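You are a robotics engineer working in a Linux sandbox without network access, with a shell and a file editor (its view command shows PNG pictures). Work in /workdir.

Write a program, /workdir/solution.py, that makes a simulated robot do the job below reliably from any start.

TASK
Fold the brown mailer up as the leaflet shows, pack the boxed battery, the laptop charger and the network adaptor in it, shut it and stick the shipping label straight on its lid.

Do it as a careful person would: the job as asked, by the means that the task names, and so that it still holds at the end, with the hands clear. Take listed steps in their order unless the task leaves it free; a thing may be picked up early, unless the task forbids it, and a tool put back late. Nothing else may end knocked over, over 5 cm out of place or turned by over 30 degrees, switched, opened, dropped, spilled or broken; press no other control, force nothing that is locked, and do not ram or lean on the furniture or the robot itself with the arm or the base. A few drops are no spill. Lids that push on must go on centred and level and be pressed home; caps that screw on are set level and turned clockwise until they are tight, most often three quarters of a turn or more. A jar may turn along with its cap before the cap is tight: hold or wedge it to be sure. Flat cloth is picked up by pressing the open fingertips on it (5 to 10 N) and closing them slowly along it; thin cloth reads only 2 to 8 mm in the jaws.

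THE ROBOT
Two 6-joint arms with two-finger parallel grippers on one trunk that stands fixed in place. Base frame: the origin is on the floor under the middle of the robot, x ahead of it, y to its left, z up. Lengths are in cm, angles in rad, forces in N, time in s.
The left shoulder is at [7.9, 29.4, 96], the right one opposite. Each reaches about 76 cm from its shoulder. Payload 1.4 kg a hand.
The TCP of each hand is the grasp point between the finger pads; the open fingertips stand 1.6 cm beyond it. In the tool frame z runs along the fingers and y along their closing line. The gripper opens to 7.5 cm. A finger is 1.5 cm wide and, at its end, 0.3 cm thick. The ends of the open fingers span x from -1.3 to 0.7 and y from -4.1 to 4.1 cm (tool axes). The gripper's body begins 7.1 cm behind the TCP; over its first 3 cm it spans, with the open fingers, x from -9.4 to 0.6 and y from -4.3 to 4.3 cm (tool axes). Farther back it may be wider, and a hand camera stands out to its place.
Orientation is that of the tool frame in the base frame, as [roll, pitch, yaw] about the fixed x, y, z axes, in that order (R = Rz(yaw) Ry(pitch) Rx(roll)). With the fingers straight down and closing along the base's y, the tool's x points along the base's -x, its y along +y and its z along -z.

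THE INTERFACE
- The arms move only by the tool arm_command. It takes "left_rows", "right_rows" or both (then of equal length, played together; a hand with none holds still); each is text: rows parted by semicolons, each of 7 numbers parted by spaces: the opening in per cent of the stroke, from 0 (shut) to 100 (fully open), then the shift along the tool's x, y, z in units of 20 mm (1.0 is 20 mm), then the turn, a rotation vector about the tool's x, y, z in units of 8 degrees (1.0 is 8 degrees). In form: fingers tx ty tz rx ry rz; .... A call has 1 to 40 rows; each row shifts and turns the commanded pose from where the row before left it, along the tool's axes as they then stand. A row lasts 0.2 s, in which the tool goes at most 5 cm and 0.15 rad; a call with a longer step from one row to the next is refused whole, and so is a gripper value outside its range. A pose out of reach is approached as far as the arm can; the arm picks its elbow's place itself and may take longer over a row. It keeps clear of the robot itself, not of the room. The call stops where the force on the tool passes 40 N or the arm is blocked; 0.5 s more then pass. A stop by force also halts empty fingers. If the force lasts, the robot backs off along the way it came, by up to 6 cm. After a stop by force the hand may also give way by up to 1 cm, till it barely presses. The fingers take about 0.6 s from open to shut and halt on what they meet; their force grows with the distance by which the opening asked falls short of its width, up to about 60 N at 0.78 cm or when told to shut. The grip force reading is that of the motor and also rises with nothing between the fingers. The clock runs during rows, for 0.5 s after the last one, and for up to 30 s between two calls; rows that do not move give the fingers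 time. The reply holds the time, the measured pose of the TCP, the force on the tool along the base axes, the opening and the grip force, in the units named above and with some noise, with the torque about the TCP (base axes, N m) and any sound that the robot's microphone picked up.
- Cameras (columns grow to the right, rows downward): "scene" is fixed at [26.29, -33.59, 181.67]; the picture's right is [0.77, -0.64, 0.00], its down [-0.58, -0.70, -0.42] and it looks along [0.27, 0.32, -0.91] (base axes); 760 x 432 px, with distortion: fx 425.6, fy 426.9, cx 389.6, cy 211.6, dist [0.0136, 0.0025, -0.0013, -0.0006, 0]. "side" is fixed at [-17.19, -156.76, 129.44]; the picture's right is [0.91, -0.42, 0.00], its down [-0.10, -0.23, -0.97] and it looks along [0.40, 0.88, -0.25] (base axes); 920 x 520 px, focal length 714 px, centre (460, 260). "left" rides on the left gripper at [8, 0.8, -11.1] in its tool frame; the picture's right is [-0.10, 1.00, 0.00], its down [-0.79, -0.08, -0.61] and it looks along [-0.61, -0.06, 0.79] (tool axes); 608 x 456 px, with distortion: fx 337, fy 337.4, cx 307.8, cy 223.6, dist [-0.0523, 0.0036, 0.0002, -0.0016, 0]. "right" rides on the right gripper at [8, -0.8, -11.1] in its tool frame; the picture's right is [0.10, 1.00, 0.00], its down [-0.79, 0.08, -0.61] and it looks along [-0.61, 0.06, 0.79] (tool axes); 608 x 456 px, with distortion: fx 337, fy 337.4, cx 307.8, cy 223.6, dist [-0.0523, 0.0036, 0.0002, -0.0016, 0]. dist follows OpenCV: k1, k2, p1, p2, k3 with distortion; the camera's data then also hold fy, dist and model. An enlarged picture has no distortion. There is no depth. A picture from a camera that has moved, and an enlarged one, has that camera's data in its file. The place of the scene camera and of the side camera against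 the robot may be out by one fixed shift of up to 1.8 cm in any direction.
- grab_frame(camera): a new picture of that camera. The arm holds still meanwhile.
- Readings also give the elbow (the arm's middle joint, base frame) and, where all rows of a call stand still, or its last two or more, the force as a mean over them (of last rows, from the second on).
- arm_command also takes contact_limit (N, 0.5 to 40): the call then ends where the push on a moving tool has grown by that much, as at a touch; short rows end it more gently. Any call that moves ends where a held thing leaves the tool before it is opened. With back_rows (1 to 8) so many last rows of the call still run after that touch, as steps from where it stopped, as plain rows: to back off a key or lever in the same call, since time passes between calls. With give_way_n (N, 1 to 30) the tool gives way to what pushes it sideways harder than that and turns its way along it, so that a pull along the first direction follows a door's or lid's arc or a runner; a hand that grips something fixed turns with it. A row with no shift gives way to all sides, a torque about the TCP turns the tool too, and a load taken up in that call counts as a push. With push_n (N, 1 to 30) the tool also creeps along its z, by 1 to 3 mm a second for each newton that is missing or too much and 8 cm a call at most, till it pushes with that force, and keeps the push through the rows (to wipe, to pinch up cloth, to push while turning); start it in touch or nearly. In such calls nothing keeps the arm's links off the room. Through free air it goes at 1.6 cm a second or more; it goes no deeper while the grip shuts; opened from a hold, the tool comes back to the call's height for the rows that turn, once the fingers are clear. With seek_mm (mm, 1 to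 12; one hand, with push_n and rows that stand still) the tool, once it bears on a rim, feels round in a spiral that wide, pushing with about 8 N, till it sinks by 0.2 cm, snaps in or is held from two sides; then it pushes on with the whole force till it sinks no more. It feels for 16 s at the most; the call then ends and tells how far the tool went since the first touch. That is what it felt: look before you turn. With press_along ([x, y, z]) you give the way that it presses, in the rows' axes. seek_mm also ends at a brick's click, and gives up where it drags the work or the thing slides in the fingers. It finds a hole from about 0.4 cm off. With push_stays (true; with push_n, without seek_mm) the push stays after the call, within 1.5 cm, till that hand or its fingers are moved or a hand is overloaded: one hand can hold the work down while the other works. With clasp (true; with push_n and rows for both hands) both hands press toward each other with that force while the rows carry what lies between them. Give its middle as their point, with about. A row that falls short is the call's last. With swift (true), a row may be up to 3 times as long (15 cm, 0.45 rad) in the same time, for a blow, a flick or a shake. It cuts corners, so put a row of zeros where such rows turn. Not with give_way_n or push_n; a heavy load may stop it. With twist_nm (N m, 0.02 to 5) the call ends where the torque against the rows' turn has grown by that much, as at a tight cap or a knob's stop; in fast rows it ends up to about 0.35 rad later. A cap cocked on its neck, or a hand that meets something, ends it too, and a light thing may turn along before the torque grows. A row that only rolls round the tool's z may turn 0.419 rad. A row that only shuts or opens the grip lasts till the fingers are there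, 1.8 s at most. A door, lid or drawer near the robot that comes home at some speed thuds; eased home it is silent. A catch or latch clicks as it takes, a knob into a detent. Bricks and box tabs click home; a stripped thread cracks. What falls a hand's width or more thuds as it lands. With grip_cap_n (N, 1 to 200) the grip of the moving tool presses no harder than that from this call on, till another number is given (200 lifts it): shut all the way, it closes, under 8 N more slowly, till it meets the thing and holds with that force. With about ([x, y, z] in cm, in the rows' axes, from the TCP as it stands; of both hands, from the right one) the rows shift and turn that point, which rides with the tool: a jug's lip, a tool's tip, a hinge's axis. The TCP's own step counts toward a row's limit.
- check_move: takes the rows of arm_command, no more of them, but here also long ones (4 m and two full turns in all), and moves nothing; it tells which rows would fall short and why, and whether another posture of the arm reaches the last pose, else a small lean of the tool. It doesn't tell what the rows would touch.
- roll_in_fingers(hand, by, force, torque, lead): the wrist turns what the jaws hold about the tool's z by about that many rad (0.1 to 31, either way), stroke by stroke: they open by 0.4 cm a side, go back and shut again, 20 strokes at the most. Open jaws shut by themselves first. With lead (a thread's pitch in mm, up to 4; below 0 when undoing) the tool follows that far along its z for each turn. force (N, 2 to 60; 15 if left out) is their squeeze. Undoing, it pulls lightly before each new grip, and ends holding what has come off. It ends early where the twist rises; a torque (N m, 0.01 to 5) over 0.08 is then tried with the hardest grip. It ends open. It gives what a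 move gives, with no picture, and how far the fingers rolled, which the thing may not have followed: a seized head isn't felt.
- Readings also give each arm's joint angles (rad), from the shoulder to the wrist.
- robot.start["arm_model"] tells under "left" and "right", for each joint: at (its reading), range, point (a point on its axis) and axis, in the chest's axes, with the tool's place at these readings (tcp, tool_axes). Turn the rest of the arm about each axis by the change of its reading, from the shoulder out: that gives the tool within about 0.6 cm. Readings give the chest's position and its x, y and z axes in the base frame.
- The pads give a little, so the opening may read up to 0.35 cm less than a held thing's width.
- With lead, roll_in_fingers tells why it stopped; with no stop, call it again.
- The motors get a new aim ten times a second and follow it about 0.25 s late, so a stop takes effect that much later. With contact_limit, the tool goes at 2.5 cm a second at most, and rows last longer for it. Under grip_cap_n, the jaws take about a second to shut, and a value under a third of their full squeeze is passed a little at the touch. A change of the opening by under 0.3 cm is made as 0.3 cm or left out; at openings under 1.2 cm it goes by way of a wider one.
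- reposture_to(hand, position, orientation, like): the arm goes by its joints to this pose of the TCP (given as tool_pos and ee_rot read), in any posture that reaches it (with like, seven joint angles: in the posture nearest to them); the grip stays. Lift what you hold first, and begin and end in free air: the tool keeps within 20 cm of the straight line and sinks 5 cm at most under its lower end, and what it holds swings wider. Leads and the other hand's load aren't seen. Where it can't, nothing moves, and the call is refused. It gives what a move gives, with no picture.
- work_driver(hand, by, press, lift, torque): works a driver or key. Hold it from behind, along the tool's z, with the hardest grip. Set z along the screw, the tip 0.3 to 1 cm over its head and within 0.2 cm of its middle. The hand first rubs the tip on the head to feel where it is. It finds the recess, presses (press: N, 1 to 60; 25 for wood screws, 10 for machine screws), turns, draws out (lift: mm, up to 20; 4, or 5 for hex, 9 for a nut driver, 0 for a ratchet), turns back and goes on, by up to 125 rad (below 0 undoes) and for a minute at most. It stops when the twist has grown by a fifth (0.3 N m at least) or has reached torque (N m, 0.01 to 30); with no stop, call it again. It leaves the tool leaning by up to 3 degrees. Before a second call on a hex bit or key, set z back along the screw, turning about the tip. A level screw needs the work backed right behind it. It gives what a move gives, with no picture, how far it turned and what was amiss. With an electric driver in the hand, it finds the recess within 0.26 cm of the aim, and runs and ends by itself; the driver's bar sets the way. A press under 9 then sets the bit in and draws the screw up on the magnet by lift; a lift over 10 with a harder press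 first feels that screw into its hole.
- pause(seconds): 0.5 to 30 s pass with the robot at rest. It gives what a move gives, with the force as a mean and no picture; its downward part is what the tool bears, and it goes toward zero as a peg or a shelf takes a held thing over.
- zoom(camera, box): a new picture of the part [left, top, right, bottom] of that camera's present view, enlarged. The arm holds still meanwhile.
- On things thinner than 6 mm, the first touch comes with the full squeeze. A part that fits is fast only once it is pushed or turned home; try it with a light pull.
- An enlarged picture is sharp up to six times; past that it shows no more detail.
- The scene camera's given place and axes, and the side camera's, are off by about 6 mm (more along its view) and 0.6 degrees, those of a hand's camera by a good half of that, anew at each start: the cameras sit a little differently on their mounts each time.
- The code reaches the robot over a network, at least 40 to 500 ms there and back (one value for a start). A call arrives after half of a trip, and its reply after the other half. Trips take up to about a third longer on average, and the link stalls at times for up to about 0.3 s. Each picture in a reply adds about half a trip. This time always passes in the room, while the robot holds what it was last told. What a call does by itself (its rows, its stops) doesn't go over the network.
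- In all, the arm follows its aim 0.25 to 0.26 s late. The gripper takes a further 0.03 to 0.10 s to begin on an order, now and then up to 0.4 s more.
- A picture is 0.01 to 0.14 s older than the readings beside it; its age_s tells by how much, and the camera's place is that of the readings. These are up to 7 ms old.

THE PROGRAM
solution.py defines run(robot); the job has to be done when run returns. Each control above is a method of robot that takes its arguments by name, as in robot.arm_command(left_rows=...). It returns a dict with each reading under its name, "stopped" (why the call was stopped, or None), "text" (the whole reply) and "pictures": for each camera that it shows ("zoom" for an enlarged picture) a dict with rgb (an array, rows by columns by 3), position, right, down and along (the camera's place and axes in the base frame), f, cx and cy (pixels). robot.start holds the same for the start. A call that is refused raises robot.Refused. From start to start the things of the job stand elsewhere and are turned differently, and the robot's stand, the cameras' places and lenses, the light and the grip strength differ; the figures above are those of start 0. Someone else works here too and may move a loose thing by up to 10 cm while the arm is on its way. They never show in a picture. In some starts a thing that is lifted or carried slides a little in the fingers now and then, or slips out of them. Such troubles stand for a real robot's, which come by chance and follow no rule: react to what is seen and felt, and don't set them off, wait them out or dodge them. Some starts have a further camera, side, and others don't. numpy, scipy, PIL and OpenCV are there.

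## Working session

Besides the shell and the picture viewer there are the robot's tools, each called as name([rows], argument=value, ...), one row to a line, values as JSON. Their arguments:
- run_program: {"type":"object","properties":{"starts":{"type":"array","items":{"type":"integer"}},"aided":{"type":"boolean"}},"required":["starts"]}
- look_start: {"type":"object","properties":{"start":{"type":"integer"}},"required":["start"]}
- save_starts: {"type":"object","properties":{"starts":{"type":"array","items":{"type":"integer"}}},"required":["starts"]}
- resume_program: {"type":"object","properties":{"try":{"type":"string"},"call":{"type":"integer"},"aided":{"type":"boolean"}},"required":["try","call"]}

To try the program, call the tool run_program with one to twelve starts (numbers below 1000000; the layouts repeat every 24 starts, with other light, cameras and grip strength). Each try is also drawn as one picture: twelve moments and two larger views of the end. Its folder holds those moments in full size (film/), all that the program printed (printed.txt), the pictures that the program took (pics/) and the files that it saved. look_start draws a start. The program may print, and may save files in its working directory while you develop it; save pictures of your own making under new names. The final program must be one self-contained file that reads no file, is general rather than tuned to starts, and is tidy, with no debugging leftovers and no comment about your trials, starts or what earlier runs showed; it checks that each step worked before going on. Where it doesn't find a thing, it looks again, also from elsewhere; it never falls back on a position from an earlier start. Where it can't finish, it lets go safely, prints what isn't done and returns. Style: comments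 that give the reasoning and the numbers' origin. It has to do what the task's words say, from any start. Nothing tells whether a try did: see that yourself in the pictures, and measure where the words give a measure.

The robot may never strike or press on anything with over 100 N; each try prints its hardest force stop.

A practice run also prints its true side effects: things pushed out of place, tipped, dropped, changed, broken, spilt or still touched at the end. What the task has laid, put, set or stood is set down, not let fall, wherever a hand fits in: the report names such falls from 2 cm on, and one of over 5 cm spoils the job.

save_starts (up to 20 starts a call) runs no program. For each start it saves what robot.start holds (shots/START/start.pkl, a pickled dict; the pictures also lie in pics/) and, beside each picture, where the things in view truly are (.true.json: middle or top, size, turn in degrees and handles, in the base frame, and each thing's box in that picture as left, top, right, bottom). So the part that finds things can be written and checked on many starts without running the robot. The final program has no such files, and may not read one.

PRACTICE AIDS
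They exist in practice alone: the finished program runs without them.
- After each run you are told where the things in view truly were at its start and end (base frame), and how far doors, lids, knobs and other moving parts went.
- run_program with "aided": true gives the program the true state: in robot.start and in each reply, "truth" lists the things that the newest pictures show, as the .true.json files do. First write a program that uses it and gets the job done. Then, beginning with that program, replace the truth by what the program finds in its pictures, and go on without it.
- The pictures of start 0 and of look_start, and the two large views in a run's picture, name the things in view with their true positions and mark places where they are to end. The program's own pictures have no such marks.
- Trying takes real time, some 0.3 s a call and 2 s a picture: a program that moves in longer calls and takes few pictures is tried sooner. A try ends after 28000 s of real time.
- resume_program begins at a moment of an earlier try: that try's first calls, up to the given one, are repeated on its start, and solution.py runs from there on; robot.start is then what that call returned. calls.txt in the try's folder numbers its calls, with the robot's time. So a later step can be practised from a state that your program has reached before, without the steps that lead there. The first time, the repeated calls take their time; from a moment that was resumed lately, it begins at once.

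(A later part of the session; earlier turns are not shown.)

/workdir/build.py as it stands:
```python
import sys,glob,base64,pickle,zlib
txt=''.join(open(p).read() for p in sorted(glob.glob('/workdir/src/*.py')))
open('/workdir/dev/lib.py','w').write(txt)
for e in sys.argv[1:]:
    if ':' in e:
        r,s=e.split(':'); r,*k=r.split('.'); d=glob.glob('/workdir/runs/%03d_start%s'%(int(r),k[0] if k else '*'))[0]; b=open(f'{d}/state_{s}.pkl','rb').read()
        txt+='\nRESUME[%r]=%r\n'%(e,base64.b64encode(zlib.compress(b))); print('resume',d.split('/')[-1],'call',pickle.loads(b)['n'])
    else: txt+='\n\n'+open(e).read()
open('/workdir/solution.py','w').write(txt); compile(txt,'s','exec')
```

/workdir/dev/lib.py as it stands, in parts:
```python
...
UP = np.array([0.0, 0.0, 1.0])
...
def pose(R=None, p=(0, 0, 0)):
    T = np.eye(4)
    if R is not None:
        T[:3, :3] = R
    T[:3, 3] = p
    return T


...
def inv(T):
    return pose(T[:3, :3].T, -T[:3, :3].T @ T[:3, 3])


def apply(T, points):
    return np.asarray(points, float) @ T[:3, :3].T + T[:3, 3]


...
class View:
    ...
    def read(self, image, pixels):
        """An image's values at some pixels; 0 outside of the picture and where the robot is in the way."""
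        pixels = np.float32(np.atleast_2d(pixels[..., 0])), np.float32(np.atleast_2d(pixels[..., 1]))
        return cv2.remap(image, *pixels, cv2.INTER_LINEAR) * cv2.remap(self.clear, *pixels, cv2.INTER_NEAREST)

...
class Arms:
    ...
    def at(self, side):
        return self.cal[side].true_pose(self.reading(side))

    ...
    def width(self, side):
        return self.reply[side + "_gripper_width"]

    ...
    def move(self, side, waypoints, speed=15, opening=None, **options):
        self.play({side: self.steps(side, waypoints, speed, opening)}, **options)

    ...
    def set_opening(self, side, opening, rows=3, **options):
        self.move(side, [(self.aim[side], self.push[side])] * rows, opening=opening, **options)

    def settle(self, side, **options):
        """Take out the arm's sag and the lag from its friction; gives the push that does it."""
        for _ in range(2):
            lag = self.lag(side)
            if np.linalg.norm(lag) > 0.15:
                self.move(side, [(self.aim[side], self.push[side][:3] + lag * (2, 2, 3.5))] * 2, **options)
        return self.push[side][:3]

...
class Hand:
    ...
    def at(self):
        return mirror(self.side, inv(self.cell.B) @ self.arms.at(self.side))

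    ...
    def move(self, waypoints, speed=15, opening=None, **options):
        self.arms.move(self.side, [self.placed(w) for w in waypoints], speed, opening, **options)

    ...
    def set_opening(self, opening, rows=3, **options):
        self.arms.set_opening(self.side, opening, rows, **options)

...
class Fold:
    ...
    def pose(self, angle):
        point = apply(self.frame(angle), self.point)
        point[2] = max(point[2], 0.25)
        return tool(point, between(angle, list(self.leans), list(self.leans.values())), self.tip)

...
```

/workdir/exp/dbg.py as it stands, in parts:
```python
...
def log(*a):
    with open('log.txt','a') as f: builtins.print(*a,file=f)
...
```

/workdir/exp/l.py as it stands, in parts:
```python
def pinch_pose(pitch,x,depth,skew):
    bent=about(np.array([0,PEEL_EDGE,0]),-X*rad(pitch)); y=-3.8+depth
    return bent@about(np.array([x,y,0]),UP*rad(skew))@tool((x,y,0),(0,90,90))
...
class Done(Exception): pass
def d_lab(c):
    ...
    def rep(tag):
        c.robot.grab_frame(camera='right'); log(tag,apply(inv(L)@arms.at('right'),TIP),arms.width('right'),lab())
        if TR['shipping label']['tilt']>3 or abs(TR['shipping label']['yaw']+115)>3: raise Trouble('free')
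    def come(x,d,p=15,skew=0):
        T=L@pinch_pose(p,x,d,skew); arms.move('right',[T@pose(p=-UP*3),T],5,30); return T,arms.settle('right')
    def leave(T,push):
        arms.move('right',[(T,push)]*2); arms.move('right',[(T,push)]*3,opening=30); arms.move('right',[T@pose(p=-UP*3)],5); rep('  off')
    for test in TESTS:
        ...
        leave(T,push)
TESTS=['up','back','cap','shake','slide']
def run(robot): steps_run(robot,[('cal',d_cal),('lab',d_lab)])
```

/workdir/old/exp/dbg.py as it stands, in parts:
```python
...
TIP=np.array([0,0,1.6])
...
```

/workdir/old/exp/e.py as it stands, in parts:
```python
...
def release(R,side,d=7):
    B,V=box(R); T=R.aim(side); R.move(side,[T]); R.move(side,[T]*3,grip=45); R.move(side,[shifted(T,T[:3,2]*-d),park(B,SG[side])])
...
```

View /workdir/pics/sheet.png

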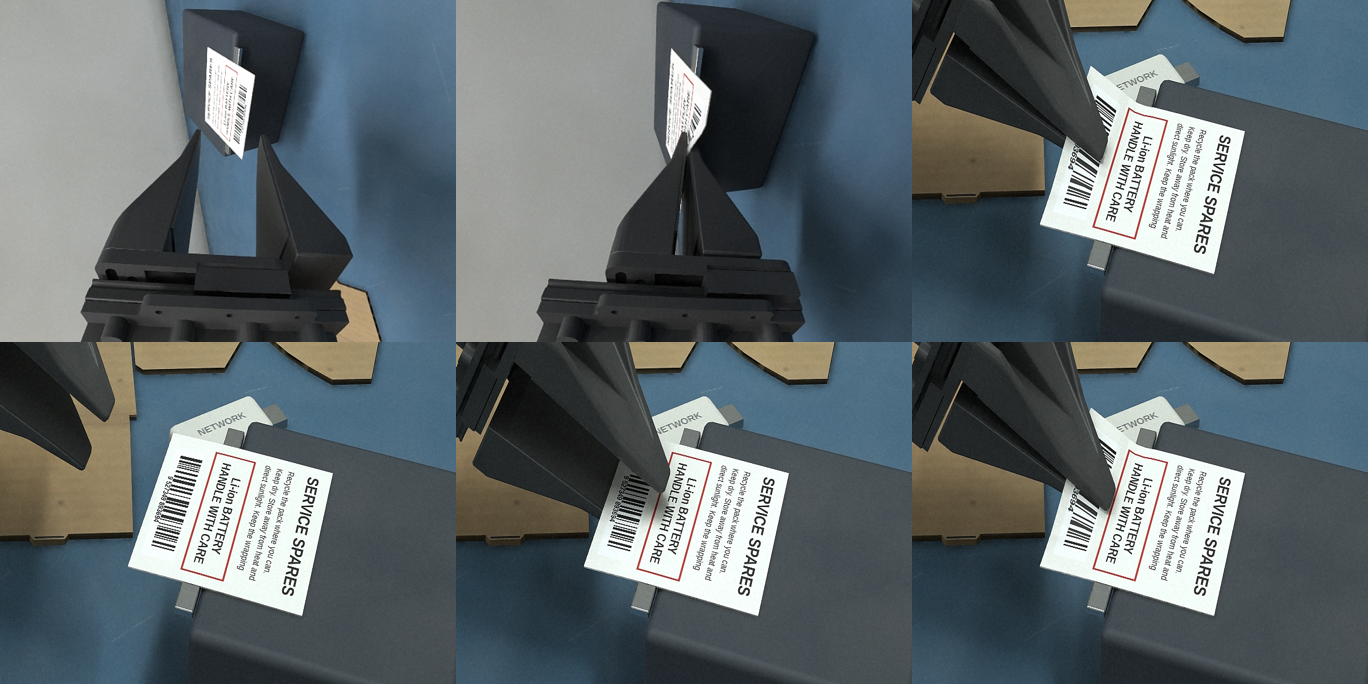

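```bash
cd /workdir; python3 - <<'E'
s=open('exp/l.py').read()
s=s.replace("        leave(T,push)\nTESTS","""        if isinstance(test,tuple):
            x,d=test; T,push=come(x,d,30); arms.set_opening('right',0,5,grip_cap_n=200); out=[]
            for a in (0,4,8,12,16,20,26):
                arms.move('right',[(L@pinch_pose(30,x,d-.7,a)@pose(p=(0,0,.7)),push+V(0,0,3))]*2,4); tip=apply(inv(L)@arms.at('right'),TIP); out.append('%s%.2f'%(tip,arms.width('right')))
                if tip[2]>2.3: break
            log(test,*out); rep(a)
        leave(T,push)
TESTS""").replace("TESTS=['up','back','cap','shake','slide']","TESTS=[(x,1.15) for x in (.5,.25,0,-.25,-.5,-.75)]").replace("; rep('  off')","")
open('exp/l.py','w').write(s)
E
python3 build.py exp/dbg.py exp/trk.py exp/l.py 94.12:cal
```

```text
resume 094_start12 call 74
```

resume_program(try="094_start12", call=74, aided=true)

```text
start 12: the program ran to its end; ended at 219 s after 82 calls; force stops 0; side effects: none; picture: runs/098_start12/film.png
truly, at the start (base frame, cm): brown mailer middle [52.2, 8.5, 74.1], turned 109.0 degrees; boxed battery middle [66.7, 27.1, 74.8], turned -3.0 degrees; brown mailer inside top [51.8, 8.4, 74.3], turned 109.0 degrees; laptop charger middle [49.6, 35.5, 75.1], turned 153.0 degrees; network adaptor middle [38.6, -50.2, 74.8], turned 136.0 degrees; shipping label middle [66.3, -35.6, 81.5], turned -115.0 degrees; brown mailer right lid wing middle [32.4, 14.2, 74.1], turned to 0.0 degrees (shut 90.0, open 0.0); brown mailer right back ear middle [40.3, 17.2, 74.1], turned to 0.0 degrees (shut 90.0, open 0.0); brown mailer right outer wall middle [47.6, 21.7, 74.1], turned to -0.0 degrees (shut 90.0, open 0.0); brown mailer right wall top middle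 [46.3, 25.5, 74.1], turned to 0.0 degrees (shut 90.0, open 0.0); brown mailer right inner wall middle [45.0, 29.2, 74.1], turned to 0.0 degrees (shut 90.0, open 0.0); brown mailer lid middle [36.2, 2.9, 74.1], turned to -0.0 degrees (shut 90.0, open 0.0); brown mailer back wall middle [44.1, 5.7, 74.1], turned to -0.0 degrees (shut 90.0, open 0.0); brown mailer tuck flap middle [28.7, 0.3, 74.1], turned to -0.0 degrees (shut 90.0, open 0.0); brown mailer right front ear middle [56.1, 22.8, 74.1], turned to -0.0 degrees (shut 90.0, open 0.0); brown mailer front wall middle [60.3, 11.4, 74.1], turned to -0.0 degrees (shut 90.0, open 0.0)
truly, at the end (base frame, cm): brown mailer middle [52.2, 8.5, 74.1], turned 109.0 degrees; boxed battery middle [66.7, 27.1, 74.8], turned -3.0 degrees; brown mailer inside top [51.8, 8.4, 74.3], turned 109.0 degrees; laptop charger middle [49.6, 35.5, 75.1], turned 153.0 degrees; network adaptor middle [38.6, -50.2, 74.8], turned 136.0 degrees; shipping label middle [66.3, -35.6, 81.5], turned -115.0 degrees; label feeder middle [70.4, -37.5, 77.7], turned -115.0 degrees; brown mailer left inner wall middle [59.5, -12.1, 74.1], turned to 0.0 degrees (shut 90.0, open 0.0); brown mailer right lid wing middle [32.4, 14.2, 74.1], turned to 0.0 degrees (shut 90.0, open 0.0); brown mailer left wall top middle [58.2, -8.4, 74.1], turned to 0.0 degrees (shut 90.0, open 0.0); brown mailer right back ear middle [40.3, 17.2, 74.1], turned to 0.0 degrees (shut 90.0, open 0.0); brown mailer lid middle [36.2, 2.9, 74.1], turned to -0.0 degrees (shut 90.0, open 0.0); brown mailer tuck flap middle [28.7, 0.3, 74.1], turned to -0.0 degrees (shut 90.0, open 0.0); brown mailer left outer wall middle [56.9, -4.7, 74.1], turned to -0.0 degrees (shut 90.0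, open 0.0); brown mailer right wall top middle [46.3, 25.5, 74.1], turned to 0.0 degrees (shut 90.0, open 0.0); brown mailer right outer wall middle [47.6, 21.7, 74.1], turned to -0.0 degrees (shut 90.0, open 0.0)
truly, parts that move: brown mailer right lid wing turns from 90 (shut) to 0 (open) degrees: 0 at the start, 0 to 0 on the way, 0 at the end; brown mailer right back ear turns from 90 (shut) to 0 (open) degrees: 0 at the start, 0 to 0 on the way, 0 at the end; brown mailer right outer wall turns from 90 (shut) to 0 (open) degrees: -0 at the start, -0 to -0 on the way, -0 at the end; brown mailer right wall top turns from 90 (shut) to 0 (open) degrees: 0 at the start, 0 to 0 on the way, 0 at the end; brown mailer right inner wall turns from 90 (shut) to 0 (open) degrees: 0 at the start, 0 to 0 on the way, 0 at the end; brown mailer lid turns from 90 (shut) to 0 (open) degrees: -0 at the start, -0 to -0 on the way, -0 at the end; brown mailer back wall turns from 90 (shut) to 0 (open) degrees: -0 at the start, -0 to -0 on the way, -0 at the end; brown mailer tuck flap turns from 90 (shut) to 0 (open) degrees: -0 at the start, -0 to -0 on the way, -0 at the end
```

```bash
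cd /workdir; dev/log 300 | head -40
```

```text
## 098_start12
(0.5, 1.15) [0.4 -1.9 1.7]0.00 [0.3 -1.7 1.9]0.00 [0.2 -1.6 2]0.00 [0.2 -1.6 2.1]0.00 [0.2 -1.5 2.2]0.00 [0 -1.6 2.4]0.00
20 [0 -1.6 2.4] 0.0 [66.3, -35.6, 81.5] y-115 t0 [81.5, 81.6]
(0.25, 1.15) [0.1 -2 1.9]0.00 [0.2 -1.7 2.1]0.00 [0.2 -1.8 2]0.00 [0 -1.6 2.2]0.00 [0.1 -1.6 2.3]0.00 [0.1 -1.6 2.3]0.00
20 [0.1 -1.6 2.3] 0.0 [66.3, -35.6, 81.5] y-115 t0 [81.5, 81.6]
(0, 1.15) [-0.2 -1.9 1.8]0.00 [-0.4 -1.7 2.2]0.00 [-0.5 -1.7 2.1]0.00 [-0.5 -1.7 2.3]0.00
12 [-0.5 -1.7 2.3] 0.0 [66.3, -35.6, 81.5] y-115 t0 [81.4, 81.6]
(-0.25, 1.15) [-0.5 -1.9 1.9]0.00 [-0.7 -1.6 2.3]0.00
4 [-0.7 -1.6 2.3] 0.0 [66.3, -35.6, 81.5] y-115 t0 [81.5, 81.6]
(-0.5, 1.15) [-0.4 -2.2 1.2]0.00 [-0.6 -2 1.7]0.00 [-0.6 -1.9 1.7]0.00 [-0.7 -1.8 1.7]0.00 [-0.7 -1.7 1.9]0.00 [-0.8 -1.7 1.9]0.00 [-1 -1.6 2.1]0.00
26 [-1 -1.6 2.1] 0.0 [66.3, -35.6, 81.5] y-115 t0 [81.5, 81.6]
(-0.75, 1.15) [-0.8 -2 1.6]0.00 [-0.9 -1.8 1.8]0.00 [-0.8 -1.7 1.9]0.00 [-0.8 -1.7 1.8]0.00 [-0.8 -1.7 1.9]0.00 [-0.8 -1.7 2.1]0.00 [-1 -1.6 2.3]0.00
26 [-1 -1.6 2.3] 0.0 [66.3, -35.6, 81.5] y-115 t0 [81.5, 81.6]
== lab n156 t219 p7 cpu1 52.1 8.6 109 
```

```bash
cd /workdir; for r in 091 092; do grep -v '^$' runs/${r}_start4/log.txt | grep -v '!!' | sed 's/array//g; s/  */ /g' | grep -B7 -A2 "free at" | cut -c1-130; done; for d in runs/084_*; do echo $d; sed 's/array//g; s/  */ /g' $d/log.txt | cut -c1-150 | tail -4; done; grep -v '^$' runs/079_start4/log.txt | cut -c1-130 | head -12
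```

```text
== take
 shipping label [58.4, -30.0, 81.5] -102.0 0 in box [29.5 19.3 7.5]
0.7 w0.03 g52 r t=678 [ 1.1 -2. 0.8] err [ 0.2 -0. 0.4] F [-0.1 1.2 -1.4] | None None | 
0.4 w0.03 g50 r t=688 [ 0.6 -2.1 0.8] err [ 0. -0.1 0.4] F [ 0.3 2.4 -2.2] | None None | 
 free at 0.4 10 2.598031469691063
 shipping label [56.2, -30.3, 87.9] -103.0 10 in box [30. 17.2 13.9]
{'name': 'shipping label', 'centre': [56.2, -30.3, 87.9], 'size': [7.6, 7.6, 0.0], 'yaw': -103.0, 'tilt': 10, 'foot_top_z': [86.7,
runs/084_start2
shut [-0.1 -2.1 0.7] F [ 1.5 5. -3.1] w0.01 g56 (([0. , 0.1, 0.7]), -76.0, 0, [81.5, 82.9])
6 [-0.1 -1.9 1. ] F [1.6 5.2 2.6] w0.01 g56 (([0. , 0.1, 0.7]), -76.0, 0, [81.5, 82.9])
11 [-0.1 -1.8 1.2] F [1.6 5.5 7.2] w0.01 g56 (([0. , 0.1, 0.7]), -75.0, 0, [81.5, 82.9])
16 [ 0.2 -0.6 3.3] F [ 0.3 -0.6 13. ] w0.03 g56 (([0. , 1.3, 2.1]), -75.0, 10, [82.5, 84.6])
runs/084_start5
shut [ 0. -2.1 0.3] F [ 0.4 1.9 -0.9] w0.00 g51 (([-0. , -0. , 0.7]), -96.0, 0, [81.5, 82.8])
6 [ 0.1 -2. 0.5] F [0.4 2.2 4.7] w0.00 g50 (([-0. , -0. , 0.7]), -96.0, 0, [81.5, 82.8])
11 [-0. -1.9 0.8] F [0.5 2.4 9.1] w0.00 g51 (([-0. , 0.1, 0.8]), -96.0, 1, [81.6, 83.0])
16 [ 0. -0.4 2.9] F [-0.6 -3.8 14.3] w0.00 g51 (([0. , 1.5, 2.3]), -96.0, 11, [82.7, 84.8])
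runs/084_start6
shut [ 0.1 -2.6 -0.1] F [ 1.2 4.8 -2. ] w0.00 g41 (([0., 0., 0.]), -79.0, 0, [81.5, 81.6])
6 [0.9 0.5 6.5] F [-0.3 -0.7 0.7] w0.00 g41 (([0., 0., 0.]), -79.0, 0, [81.5, 81.6])
11 [ 1.3 1.9 12.3] F [-0.3 -0.7 0.5] w0.00 g40 (([0., 0., 0.]), -79.0, 0, [81.5, 81.6])
16 [ 1.4 2.4 18.2] F [0.5 1.8 0.4] w0.00 g40 (([0., 0., 0.]), -79.0, 0, [81.5, 81.6])
runs/084_start9
shut [ 0.1 -2.1 1.3] F [ 2.1 8.7 -5.7] w0.02 g55 (([0.1, 0. , 0.7]), -91.0, 0, [81.5, 82.9])
6 [ 0.1 -2. 1.5] F [ 2.1 9. -0.2] w0.02 g55 (([0.1, 0. , 0.7]), -91.0, 0, [81.5, 82.9])
11 [ 0.3 -1.9 1.8] F [2.2 9.5 4.4] w0.02 g55 (([0.1, 0. , 0.7]), -91.0, 0, [81.5, 82.9])
16 [ 0.3 -0.1 4.3] F [ 0.3 -0.5 11.3] w0.02 g54 (([0.1, 1.9, 2.4]), -91.0, 13, [82.8, 85.1])
== take
   shipping label [58.4, -30.0, 81.5] -102.0 0 in box [33.9  7.9  7.5]
at 0.5 [-0.  -1.8  0.5] F [-0.3  2.9 -2.7] M [ 32. -16.  -6.] w2.25 g0 [58.4, -30.0, 81.5] -102.0 0 [81.5, 81.6]
shut [-0.2 -1.8  0.6] F [-0.   2.6 -2.4] M [25. -5. -8.] w0.03 g49 [58.4, -30.1, 82.1] -102.0 0 [81.5, 82.7]
(0, 0, 5) [-0.1 -1.7  0.7] F [-0.5  3.6  2.3] M [ 12.  -9. -19.] w0.03 g49 [58.4, -30.1, 82.1] -102.0 0 [81.5, 82.7]
(0, 0, 10) [-0.1 -1.6  0.9] F [-0.2  3.1  6.8] M [ 26.  -6. -12.] w0.03 g48 [58.4, -30.1, 82.1] -102.0 0 [81.5, 82.7]
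(0, -8, 6) [-0.3 -1.8  0.7] F [ 0.1 -3.6  2.8] M [ 14.  -5. -11.] w0.03 g48 [58.4, -30.1, 82.1] -102.0 0 [81.5, 82.7]
off [-0.1 -6.1  2.2] F [-0.  -2.2  2.5] M [-39.   8.  -4.] w2.22 g0 [58.4, -30.0, 81.5] -102.0 0 [81.5, 81.6]
at 0.1 [-0.1 -1.4  0.2] F [ 0.4  1.1 -1.8] M [35. -5.  9.] w2.22 g0 [58.4, -30.0, 81.5] -102.0 0 [81.5, 81.6]
shut [-0.1 -1.4  0.4] F [ 1.4  0.9 -1.7] M [31. 12. 36.] w0.03 g51 [58.4, -30.1, 82.1] -102.0 0 [81.5, 82.7]
(0, 0, 5) [-0.1 -1.3  0.6] F [1.  1.7 3. ] M [23.  9. 25.] w0.03 g51 [58.4, -30.1, 82.1] -102.0 0 [81.5, 82.7]
(0, 0, 10) [-0.1 -1.3  0.8] F [0.9 2.2 7.1] M [33.  8. 20.] w0.03 g50 [58.4, -30.1, 82.1] -102.0 0 [81.5, 82.7]
```

```bash
cd /workdir; python3 - <<'E'
s=open('exp/l.py').read()
a=s.index("        if isinstance(test,tuple)"); b=s.index("        leave(T,push)\nTESTS")
s=s[:a]+"""        if isinstance(test,tuple):
            x,d,p=test; P=lambda p,a:L@pinch_pose(p,x,d-.7,a)@pose(p=(0,0,.7))
            T=P(10,-15); arms.move('right',[T@pose(p=-UP*3),T],5,25); push=arms.settle('right'); arms.set_opening('right',0,5,grip_cap_n=200); out=[str(apply(inv(L)@arms.at('right'),TIP))]
            for a in (-15,-5,5,15,25,35):
                arms.move('right',[(P(p,a),push+V(0,0,4))]*2,4); tip=apply(inv(L)@arms.at('right'),TIP); out.append('%s%.2f'%(tip,arms.width('right')))
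                if tip[2]>2.3: break
            log(test,*out); rep(a); T=P(p,a); arms.move('right',[(T,push)]*2); arms.move('right',[(T,push)]*3,opening=25); arms.move('right',[T@pose(p=-UP*3)],5); continue
"""+s[b:]
s=s.replace("TESTS=[(x,1.15) for x in (.5,.25,0,-.25,-.5,-.75)]","TESTS=[(.3,1.3,10),(.3,1.3,30),(0,1.1,30),(.6,1.5,30),(.3,1.3,45)]")
open('exp/l.py','w').write(s)
E
python3 build.py exp/dbg.py exp/trk.py exp/l.py 94.12:cal
```

```text
resume 094_start12 call 74
```

resume_program(try="094_start12", call=74, aided=true)

```text
start 12: the program ran to its end; ended at 140 s after 13 calls; force stops 0; side effects: sp label is still touched; picture: runs/099_start12/film.png
truly, at the start (base frame, cm): brown mailer middle [52.2, 8.5, 74.1], turned 109.0 degrees; boxed battery middle [66.7, 27.1, 74.8], turned -3.0 degrees; brown mailer inside top [51.8, 8.4, 74.3], turned 109.0 degrees; laptop charger middle [49.6, 35.5, 75.1], turned 153.0 degrees; network adaptor middle [38.6, -50.2, 74.8], turned 136.0 degrees; shipping label middle [66.3, -35.6, 81.5], turned -115.0 degrees; brown mailer right lid wing middle [32.4, 14.2, 74.1], turned to 0.0 degrees (shut 90.0, open 0.0); brown mailer right back ear middle [40.3, 17.2, 74.1], turned to 0.0 degrees (shut 90.0, open 0.0); brown mailer right outer wall middle [47.6, 21.7, 74.1], turned to -0.0 degrees (shut 90.0, open 0.0); brown mailer right wall top middle [46.3, 25.5, 74.1], turned to 0.0 degrees (shut 90.0, open 0.0); brown mailer right inner wall middle [45.0, 29.2, 74.1], turned to 0.0 degrees (shut 90.0, open 0.0); brown mailer lid middle [36.2, 2.9, 74.1], turned to -0.0 degrees (shut 90.0, open 0.0); brown mailer back wall middle [44.1, 5.7, 74.1], turned to -0.0 degrees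 (shut 90.0, open 0.0); brown mailer tuck flap middle [28.7, 0.3, 74.1], turned to -0.0 degrees (shut 90.0, open 0.0); brown mailer right front ear middle [56.1, 22.8, 74.1], turned to -0.0 degrees (shut 90.0, open 0.0); brown mailer front wall middle [60.3, 11.4, 74.1], turned to -0.0 degrees (shut 90.0, open 0.0)
truly, at the end (base frame, cm): brown mailer middle [52.2, 8.5, 74.1], turned 109.0 degrees; boxed battery middle [66.7, 27.1, 74.8], turned -3.0 degrees; brown mailer inside top [51.8, 8.4, 74.3], turned 109.0 degrees; laptop charger middle [49.6, 35.5, 75.1], turned 153.0 degrees; network adaptor middle [38.6, -50.2, 74.8], turned 136.0 degrees; shipping label middle [66.5, -35.5, 84.2], turned -112.0 degrees; label feeder middle [70.2, -37.5, 77.7], turned -114.0 degrees; brown mailer right lid wing middle [32.4, 14.2, 74.1], turned to 0.0 degrees (shut 90.0, open 0.0); brown mailer left inner wall middle [59.5, -12.1, 74.1], turned to 0.0 degrees (shut 90.0, open 0.0); brown mailer right back ear middle [40.3, 17.2, 74.1], turned to 0.0 degrees (shut 90.0, open 0.0); brown mailer left wall top middle [58.2, -8.4, 74.1], turned to 0.0 degrees (shut 90.0, open 0.0); brown mailer lid middle [36.2, 2.9, 74.1], turned to -0.0 degrees (shut 90.0, open 0.0); brown mailer tuck flap middle [28.7, 0.3, 74.1], turned to -0.0 degrees (shut 90.0, open 0.0); brown mailer right wall top middle [46.3, 25.5, 74.1], turned to 0.0 degrees (shut 90.0, open 0.0); brown mailer right outer wall middle [47.6, 21.7, 74.1], turned to -0.0 degrees (shut 90.0, open 0.0); brown mailer right inner wall middle [45.0, 29.2, 74.1], turned to 0.0 degrees (shut 90.0, open 0.0)
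truly, parts that move: brown mailer right lid wing turns from 90 (shut) to 0 (open) degrees: 0 at the start, 0 to 0 on the way, 0 at the end; brown mailer right back ear turns from 90 (shut) to 0 (open) degrees: 0 at the start, 0 to 0 on the way, 0 at the end; brown mailer right outer wall turns from 90 (shut) to 0 (open) degrees: -0 at the start, -0 to -0 on the way, -0 at the end; brown mailer right wall top turns from 90 (shut) to 0 (open) degrees: 0 at the start, 0 to 0 on the way, 0 at the end; brown mailer right inner wall turns from 90 (shut) to 0 (open) degrees: 0 at the start, 0 to 0 on the way, 0 at the end; brown mailer lid turns from 90 (shut) to 0 (open) degrees: -0 at the start, -0 to -0 on the way, -0 at the end; brown mailer back wall turns from 90 (shut) to 0 (open) degrees: -0 at the start, -0 to -0 on the way, -0 at the end; brown mailer tuck flap turns from 90 (shut) to 0 (open) degrees: -0 at the start, -0 to -0 on the way, -0 at the end
```

```bash
cd /workdir; dev/log 300 | head -40
```

```text
## 099_start12
(0.3, 1.3, 10) [0.4 -2.5 0.2] [0.3 -2.5 0.4]0.03 [0.3 -2.3 0.4]0.03 [0.2 -2.2 0.4]0.03 [0.2 -2.3 0.5]0.03 [-0.3 -2 2.5]0.03
25 [-0.3 -2 2.5] 0.03 [66.5, -35.5, 84.1] y-112 t6 [83.6, 84.7]
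FAIL lab Trouble('free')
```

```bash
cd /workdir; python3 - <<'E'
s=open('exp/l.py').read()
s=s.replace("x,d,p=test;","x,d,p,sk=test;").replace("T=P(10,-15)","T=P(10,sk[0])").replace("for a in (-15,-5,5,15,25,35)","for a in sk")
s=s.replace("TESTS=[(.3,1.3,10),(.3,1.3,30),(0,1.1,30),(.6,1.5,30),(.3,1.3,45)]","TESTS=[(.1,1.2,10,(22,22)),(.1,.9,10,(22,22)),(.4,.9,10,(0,0)),(1,1.3,10,(-10,0,10,20,30)),(.7,1.1,10,(25,15,5,-5,-15)),(.3,1.3,10,(0,8,16,24,32))]")
open('exp/l.py','w').write(s)
E
python3 build.py exp/dbg.py exp/trk.py exp/l.py 94.12:cal
```

```text
resume 094_start12 call 74
```

resume_program(try="094_start12", call=74, aided=true)

```text
start 12: the program ran to its end; ended at 172 s after 40 calls; force stops 0; side effects: sp label is still touched; picture: runs/100_start12/film.png
truly, at the start (base frame, cm): brown mailer middle [52.2, 8.5, 74.1], turned 109.0 degrees; boxed battery middle [66.7, 27.1, 74.8], turned -3.0 degrees; brown mailer inside top [51.8, 8.4, 74.3], turned 109.0 degrees; laptop charger middle [49.6, 35.5, 75.1], turned 153.0 degrees; network adaptor middle [38.6, -50.2, 74.8], turned 136.0 degrees; shipping label middle [66.3, -35.6, 81.5], turned -115.0 degrees; brown mailer right lid wing middle [32.4, 14.2, 74.1], turned to 0.0 degrees (shut 90.0, open 0.0); brown mailer right back ear middle [40.3, 17.2, 74.1], turned to 0.0 degrees (shut 90.0, open 0.0); brown mailer right outer wall middle [47.6, 21.7, 74.1], turned to -0.0 degrees (shut 90.0, open 0.0); brown mailer right wall top middle [46.3, 25.5, 74.1], turned to 0.0 degrees (shut 90.0, open 0.0); brown mailer right inner wall middle [45.0, 29.2, 74.1], turned to 0.0 degrees (shut 90.0, open 0.0); brown mailer lid middle [36.2, 2.9, 74.1], turned to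 -0.0 degrees (shut 90.0, open 0.0); brown mailer back wall middle [44.1, 5.7, 74.1], turned to -0.0 degrees (shut 90.0, open 0.0); brown mailer tuck flap middle [28.7, 0.3, 74.1], turned to -0.0 degrees (shut 90.0, open 0.0); brown mailer right front ear middle [56.1, 22.8, 74.1], turned to -0.0 degrees (shut 90.0, open 0.0); brown mailer front wall middle [60.3, 11.4, 74.1], turned to -0.0 degrees (shut 90.0, open 0.0)
truly, at the end (base frame, cm): brown mailer middle [52.2, 8.5, 74.1], turned 109.0 degrees; boxed battery middle [66.7, 27.1, 74.8], turned -3.0 degrees; brown mailer inside top [51.8, 8.4, 74.3], turned 109.0 degrees; laptop charger middle [49.6, 35.5, 75.1], turned 153.0 degrees; network adaptor middle [38.6, -50.2, 74.8], turned 136.0 degrees; shipping label middle [67.0, -35.3, 85.8], turned -108.0 degrees; label feeder middle [70.1, -37.6, 77.7], turned -111.0 degrees; brown mailer right lid wing middle [32.4, 14.2, 74.1], turned to 0.0 degrees (shut 90.0, open 0.0); brown mailer left inner wall middle [59.5, -12.1, 74.1], turned to 0.0 degrees (shut 90.0, open 0.0); brown mailer right back ear middle [40.3, 17.2, 74.1], turned to 0.0 degrees (shut 90.0, open 0.0); brown mailer lid middle [36.2, 2.9, 74.1], turned to -0.0 degrees (shut 90.0, open 0.0); brown mailer left wall top middle [58.2, -8.4, 74.1], turned to 0.0 degrees (shut 90.0, open 0.0); brown mailer tuck flap middle [28.7, 0.3, 74.1], turned to -0.0 degrees (shut 90.0, open 0.0); brown mailer right wall top middle [46.3, 25.5, 74.1], turned to 0.0 degrees (shut 90.0, open 0.0); brown mailer right outer wall middle [47.6, 21.7, 74.1], turned to -0.0 degrees (shut 90.0, open 0.0); brown mailer right inner wall middle [45.0, 29.2, 74.1], turned to 0.0 degrees (shut 90.0, open 0.0)
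truly, parts that move: brown mailer right lid wing turns from 90 (shut) to 0 (open) degrees: 0 at the start, 0 to 0 on the way, 0 at the end; brown mailer right back ear turns from 90 (shut) to 0 (open) degrees: 0 at the start, 0 to 0 on the way, 0 at the end; brown mailer right outer wall turns from 90 (shut) to 0 (open) degrees: -0 at the start, -0 to -0 on the way, -0 at the end; brown mailer right wall top turns from 90 (shut) to 0 (open) degrees: 0 at the start, 0 to 0 on the way, 0 at the end; brown mailer right inner wall turns from 90 (shut) to 0 (open) degrees: 0 at the start, 0 to 0 on the way, 0 at the end; brown mailer lid turns from 90 (shut) to 0 (open) degrees: -0 at the start, -0 to -0 on the way, -0 at the end; brown mailer back wall turns from 90 (shut) to 0 (open) degrees: -0 at the start, -0 to -0 on the way, -0 at the end; brown mailer tuck flap turns from 90 (shut) to 0 (open) degrees: -0 at the start, -0 to -0 on the way, -0 at the end
```

```bash
cd /workdir; dev/log 300 | head -40
```

```text
## 100_start12
(0.1, 1.2, 10, (22, 22)) [-0.2 -2.7 0.3] [-0.2 -2.6 0.6]0.02 [-0.2 -2.6 0.5]0.02
22 [-0.2 -2.6 0.5] 0.02 [66.3, -35.6, 81.8] y-115 t0 [81.5, 82.0]
(0.1, 0.9, 10, (22, 22)) [-0.6 -2.5 3.1] [-1.1 -1.8 7.7]0.00
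22 [-1.1 -1.8 7.7] 0.0 [66.3, -35.6, 81.5] y-115 t0 [81.5, 81.6]
(0.4, 0.9, 10, (0, 0)) [0.3 -3 0.3] [0.4 -3 0.6]0.01 [0.4 -3 0.6]0.01
0 [0.4 -3 0.6] 0.01 [66.3, -35.6, 81.8] y-115 t0 [81.5, 82.0]
(1, 1.3, 10, (-10, 0, 10, 20, 30)) [0.9 -2.4 0.3] [0.9 -2.4 0.4]0.03 [1.2 -2.4 0.4]0.03 [0.4 -1.8 4]0.03
10 [0.4 -1.8 4] 0.03 [66.9, -35.3, 85.5] y-108 t6 [84.9, 86.2]
FAIL lab Trouble('free')
```

```bash
cd /workdir
dev/log 140 "STOP|SHORT|slid|place |again|see|== place" 094 | awk '/^##/{n=0} {if(n++<17)print}' | cut -c1-125
```

```text
## 094_start0
 place 46.9 -0.5 -62 -> 40.5 0.0 -89 3.0
 place 46.9 -0.5 -62 -> 40.5 0.0 -89 3.0
 slide 11 11 4.021097066343439
 STOP 91 stopped in row 6 (right hand): the force on the tool passed its limit at 40 N (the readings are from after the
 again stopped in row 6 (right hand): the force on the tool passed its limit at 40 N (the readings are from after the stop); 
 see 0.0 0.0 0.0 
 place 46.9 -0.5 -62 -> 40.5 0.0 -89 3.0
 slide 11 11 4.021097066343439
 STOP 118 stopped in row 5 (right hand): the force on the tool passed its limit at 40 N (the readings are from after the
 again stopped in row 5 (right hand): the force on the tool passed its limit at 40 N (the readings are from after the stop); 
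 see 0.0 0.0 0.0 
 place 46.9 -0.5 -62 -> 40.5 0.0 -89 3.0
 slide 11 11 4.021097066343439
 slid r [11.7 13.8 -0.1] lag [0.2 -1.3 0.2] F [0 -2 -1] w0.00
 see -0.8 0.4 6.1 
 place 40.9 0.8 -83 -> 40.9 0.8 -83 2.9
## 094_start3
 place 42.5 2.7 -99 -> 40.5 0.0 -89 3.0
 slide 6 6 5.311006051473441
 STOP 65 stopped in row 6 (left hand): the force on the tool passed its limit at 40 N (the readings are from after the 
 again stopped in row 6 (left hand): the force on the tool passed its limit at 40 N (the readings are from after the stop); t
 see 0.0 0.0 0.0 
 place 42.5 2.7 -99 -> 40.5 0.0 -89 3.0
 slide 6 6 5.311006051473441
 slid r [12.8 11.9 -0] lag [-0.9 0.6 0.1] F [-2 1 -3] w0.00
 see -0.6 -0.2 -4.0 
 place 40.3 0.6 -93 -> 40.3 0.6 -93 2.7
== place n87 t162 p31 cpu9 40.3 0.6 -93 
 see 0.0 0.0 0.0 f42 b12
 see -0.2 -0.2 0.0 b22 l0
 see 0.0 0.0 0.0 b24 l0
 see 0.0 0.0 0.0 b84 l1 fl1 lbe-10 rbe-11
 see 0.0 0.0 0.0 f82
## 094_start5
 place 44.1 1.1 -82 -> 40.5 0.0 -89 3.0
 slide 6 6 5.311006051473441
 slid r [11.9 13.6 -0.1] lag [-0 -1.2 0.2] F [-0 -2 -1] w0.00
 see -0.8 0.5 3.4 
 place 41.0 0.8 -86 -> 40.5 0.0 -89 3.0
 slide 3 3 5.311006051473441
 slid r [12.1 13.1 -0.1] lag [-0.2 -0.7 0.2] F [-0 -1 -1] w0.00
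 see -0.6 0.4 3.4 
 place 40.9 0.6 -86 -> 40.5 0.0 -89 3.0
 slide 3 3 5.311006051473394
 slid r [12.6 13.3 -0.1] lag [-0.7 -0.9 0.2] F [-1 -1 -2] w0.00
 see -0.5 0.2 3.4 
 place 40.7 0.5 -86 -> 40.5 0.0 -89 3.0
 slide 3 3 5.311006051473441
 slid r [12.5 12.9 -0.1] lag [-0.6 -0.5 0.2] F [-1 -1 -2] w0.00
 see -0.5 0.2 3.4 
## 094_start12
 place 52.1 8.6 109 -> 40.5 0.0 -89 3.0
 place 52.1 8.6 109 -> 40.5 0.0 -89 3.0
 place 52.1 8.6 109 -> 40.5 0.0 -89 3.0
 slide 24 41 0.9486369767988374
 slid r [-5 15.3 -0.3] lag [-6.9 -2.8 0.4] F [-16 -5 -18] w0.00
 STOP 117 stopped in row 3 (right hand): the force on the tool passed its limit at 40 N (the readings are from after the
 SHORT 117 left hand out of reach, approached as far as the arm can: row 2 (row 2: the arm would meet the other arm; short by
 again stopped in row 3 (right hand): the force on the tool passed its limit at 40 N (the readings are from after the stop); 
 SHORT 121 left hand out of reach, approached as far as the arm can: row 3 (row 3: the arm would meet the other arm; short by
 SHORT 125 left hand out of reach, approached as far as the arm can: row 1 (row 1: the arm would meet the other arm; short by
 SHORT 129 left hand out of reach, approached as far as the arm can: row 1 (row 1: the arm would meet the other arm; short by
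 see -2.0 -0.2 -15.0 
 place 47.3 6.6 -173 -> 40.5 0.0 -89 3.0
 slide 22 22 1.8212869272473142
 slid r [12.8 11 -0.3] lag [-0.9 1.5 0.4] F [-1 2 -4] w0.00
 see -3.6 7.9 -32.7 
## 094_start18
 place 46.2 -20.8 -16 -> 42.0 -5.0 -96 2.9
 place 46.2 -20.8 -16 -> 42.0 -5.0 -96 2.9
 place 46.2 -20.8 -16 -> 42.0 -5.0 -96 2.9
 again the adaptor is not where it was
 see -0.0 -0.0 0.0 
 place 46.2 -20.8 -16 -> 42.0 -5.0 -96 2.9
 slide 27 27 3.921069617894612
 slid r [13.1 12.6 0.3] lag [-1.2 -0.2 -0.2] F [-2 -0 -3] w0.00
 see 9.2 3.2 24.1 
 place 44.2 -14.5 -72 -> 42.0 -5.0 -96 2.9
 slide 12 12 5.111360356210071
 slid r [12.1 14.4 0.4] lag [-0.2 -1.9 -0.3] F [-0 -2 -2] w0.00
 see 8.5 2.5 24.1 
 place 43.6 -13.7 -72 -> 42.0 -5.0 -96 2.9
 slide 12 12 5.071333648342366
 slid r [12.2 15.1 0.4] lag [-0.3 -2.7 -0.3] F [-1 -3 -1] w0.00
## 094_start21
 place 43.7 -4.9 -94 -> 43.5 0.0 -82 2.9
 slide 8 8 5.046038972454691
 slid r [14.1 11.4 0.2] lag [-2.2 1.1 -0.1] F [-3 2 -5] w0.00
 see 2.1 0.2 -6.5 
 place 44.0 -2.0 -89 -> 43.5 0.0 -82 2.9
 slide 4 4 5.3200055059463605
 slid r [16.2 11 0.3] lag [-4.3 1.5 -0.2] F [-6 3 -6] w0.00
 see 2.0 0.2 -6.5 
 place 44.0 -1.9 -89 -> 43.5 0.0 -82 2.9
 slide 4 4 5.3200055059463605
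 slid r [16.3 11 0.3] lag [-4.4 1.4 -0.2] F [-6 3 -6] w0.00
 see 2.0 0.2 -6.5 
 place 44.0 -1.9 -89 -> 43.5 0.0 -82 2.9
 slide 4 4 5.3200055059463605
 slid r [16.6 11.1 0.3] lag [-4.7 1.4 -0.2] F [-6 3 -6] w0.00
 see 1.7 0.1 -5.5 
```

```bash
cd /workdir; for s in 0 3 5 12 18 21; do echo "## $s"; sed -n '/== place/,/== walls/p' runs/094_start$s/log.txt | sed 's/  */ /g; s/\[ /[/g; s/ \]/]/g; s/\. / /g; s/\.\]/]/g' | grep -E "place|edge|45 |under|SHORT|STOP|FAIL|see" | head -9 | cut -c1-130; done
```

```text
## 0
== place n151 t249 p55 cpu15 40.9 0.8 -83 
 edge l [3.6 -10.3 0.2] lag [0.4 -0.3 0.1] F [0 6 -2] w3.07
 45 l [3.3 -2.6 12.5] lag [0.7 -3 -0.2] F [0 0 -0] w3.00
 SHORT 157 left hand out of reach, approached as far as the arm can: row 7 (row 7: the arm would meet the other arm; short by 0.7 
 SHORT 162 left hand out of reach, approached as far as the arm can: row 7 (row 7: the arm would meet the other arm; short by 0.5 
 SHORT 167 left hand out of reach, approached as far as the arm can: row 2 (row 2: the arm would meet the other arm; short by 1.0 
 SHORT 172 left hand out of reach, approached as far as the arm can: row 2 (row 2: the arm would meet the other arm; short by 1.1 
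 see -0.1 0.0 0.0 f-0 b0
 edge l [3.8 -10.4 0.1] lag [0.2 -0.2 0.2] F [0 6 -1] w3.00
## 3
== place n87 t162 p31 cpu9 40.3 0.6 -93 
 edge r [3.5 -10.4 0.1] lag [0.5 -0.3 0.1] F [0 6 -1] w3.06
 45 r [3.1 -2.6 12.5] lag [0.9 -3 -0.3] F [1 0 -0] w3.00
 edge r [3.7 -10.3 -0.1] lag [0.3 -0.3 0.4] F [0 6 -0] w3.04
 45 r [3.8 -5.1 12.1] lag [0.2 -0.6 0.2] F [0 5 -2] w3.04
 under r [5.2 -11.4 0.2] lag [-0.2 0.8 0.3] F [-0 4 -2] w0.00
 see 0.0 0.0 0.0 f42 b12
 see -0.2 -0.2 0.0 b22 l0
 see 0.0 0.0 0.0 b24 l0
## 5
== place n136 t303 p45 cpu17 40.6 0.4 -86 
 edge r [2.5 -6.7 1.6] lag [1.5 -3.9 -1.3] F [0 1 -2] w3.00
 45 r [3.1 -2.6 12.9] lag [0.9 -3 -0.6] F [0 1 -1] w3.00
 edge r [2.5 -6.8 1.2] lag [1.5 -3.8 -1] F [0 1 -1] w3.00
 45 r [3.2 -2.5 12.8] lag [0.8 -3.2 -0.5] F [-0 0 -1] w3.00
 edge r [2.3 -6.8 1.5] lag [1.7 -3.9 -1.2] F [0 1 -2] w3.00
 45 r [3.1 -2.6 12.8] lag [0.9 -3.1 -0.5] F [0 0 -1] w3.00
 under r [4.8 -10.8 0.8] lag [0.2 0.2 -0.3] F [-1 4 -6] w0.00
 see 0.0 0.0 0.0 f0 b-0
## 12
== place n167 t302 p52 cpu17 41.3 -0.2 -96 
 edge r [4.1 -10.6 -0] lag [-0.1 -0.1 0.3] F [-0 6 -1] w3.06
 SHORT 172 right hand out of reach, approached as far as the arm can: row 11 (row 11: the arm would meet the other arm; short by 0
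 see 0.0 0.0 0.0 1 f1 b0
 edge r [4.1 -10.6 0.1] lag [-0.1 -0 0.2] F [-0 6 -1] w3.06
 SHORT 201 right hand out of reach, approached as far as the arm can: row 12 (row 12: the arm would meet the other arm; short by 0
 see 0.0 0.0 0.0 1 f1 b0
 edge r [4.4 -10.6 -0.1] lag [-0.4 -0 0.4] F [-0 6 -0] w3.06
 SHORT 230 right hand out of reach, approached as far as the arm can: row 11 (row 11: the arm would meet the other arm; short by 0
## 18
== place n172 t318 p59 cpu16 40.7 -6.8 -87 
 edge r [3.9 -10.4 0.4] lag [0.1 -0.2 -0.1] F [0 7 -3] w3.07
 45 r [3 -2.5 12.9] lag [1 -3.2 -0.6] F [0 0 -1] w3.01
 edge r [3.9 -10.4 0.4] lag [0.1 -0.2 -0.1] F [0 7 -3] w3.07
 45 r [4 -5.2 12.2] lag [0 -0.4 0.1] F [-0 5 -2] w3.04
 under r [5.2 -11.1 0.4] lag [-0.2 0.5 0.1] F [-1 6 -7] w0.00
 see -0.0 -0.1 0.0 f42 b12
 see -0.4 -0.3 0.0 b22 l-0
 see 0.1 -0.0 0.0 b25 l0
## 21
== place n98 t230 p32 cpu10 43.9 -1.7 -88 
 edge l [3.2 -6.7 1.3] lag [0.8 -4 -1] F [-0 1 -1] w3.00
 45 l [3.7 -2.3 12.9] lag [0.3 -3.3 -0.6] F [-0 0 -1] w3.00
 edge l [3.3 -6.7 1.2] lag [0.7 -3.9 -0.9] F [-0 1 -1] w3.00
 45 l [3.7 -2.3 12.8] lag [0.3 -3.4 -0.5] F [-0 -0 -1] w3.00
 edge l [3.1 -6.9 1.3] lag [0.9 -3.7 -1.1] F [0 1 -2] w3.00
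 45 l [3.6 -2.4 12.8] lag [0.4 -3.3 -0.5] F [-0 0 -1] w3.00
 under l [5.4 -10.6 0.9] lag [-0.4 -0 -0.4] F [-1 2 -4] w0.00
 see 0.0 0.0 0.0 f0 b-0
```

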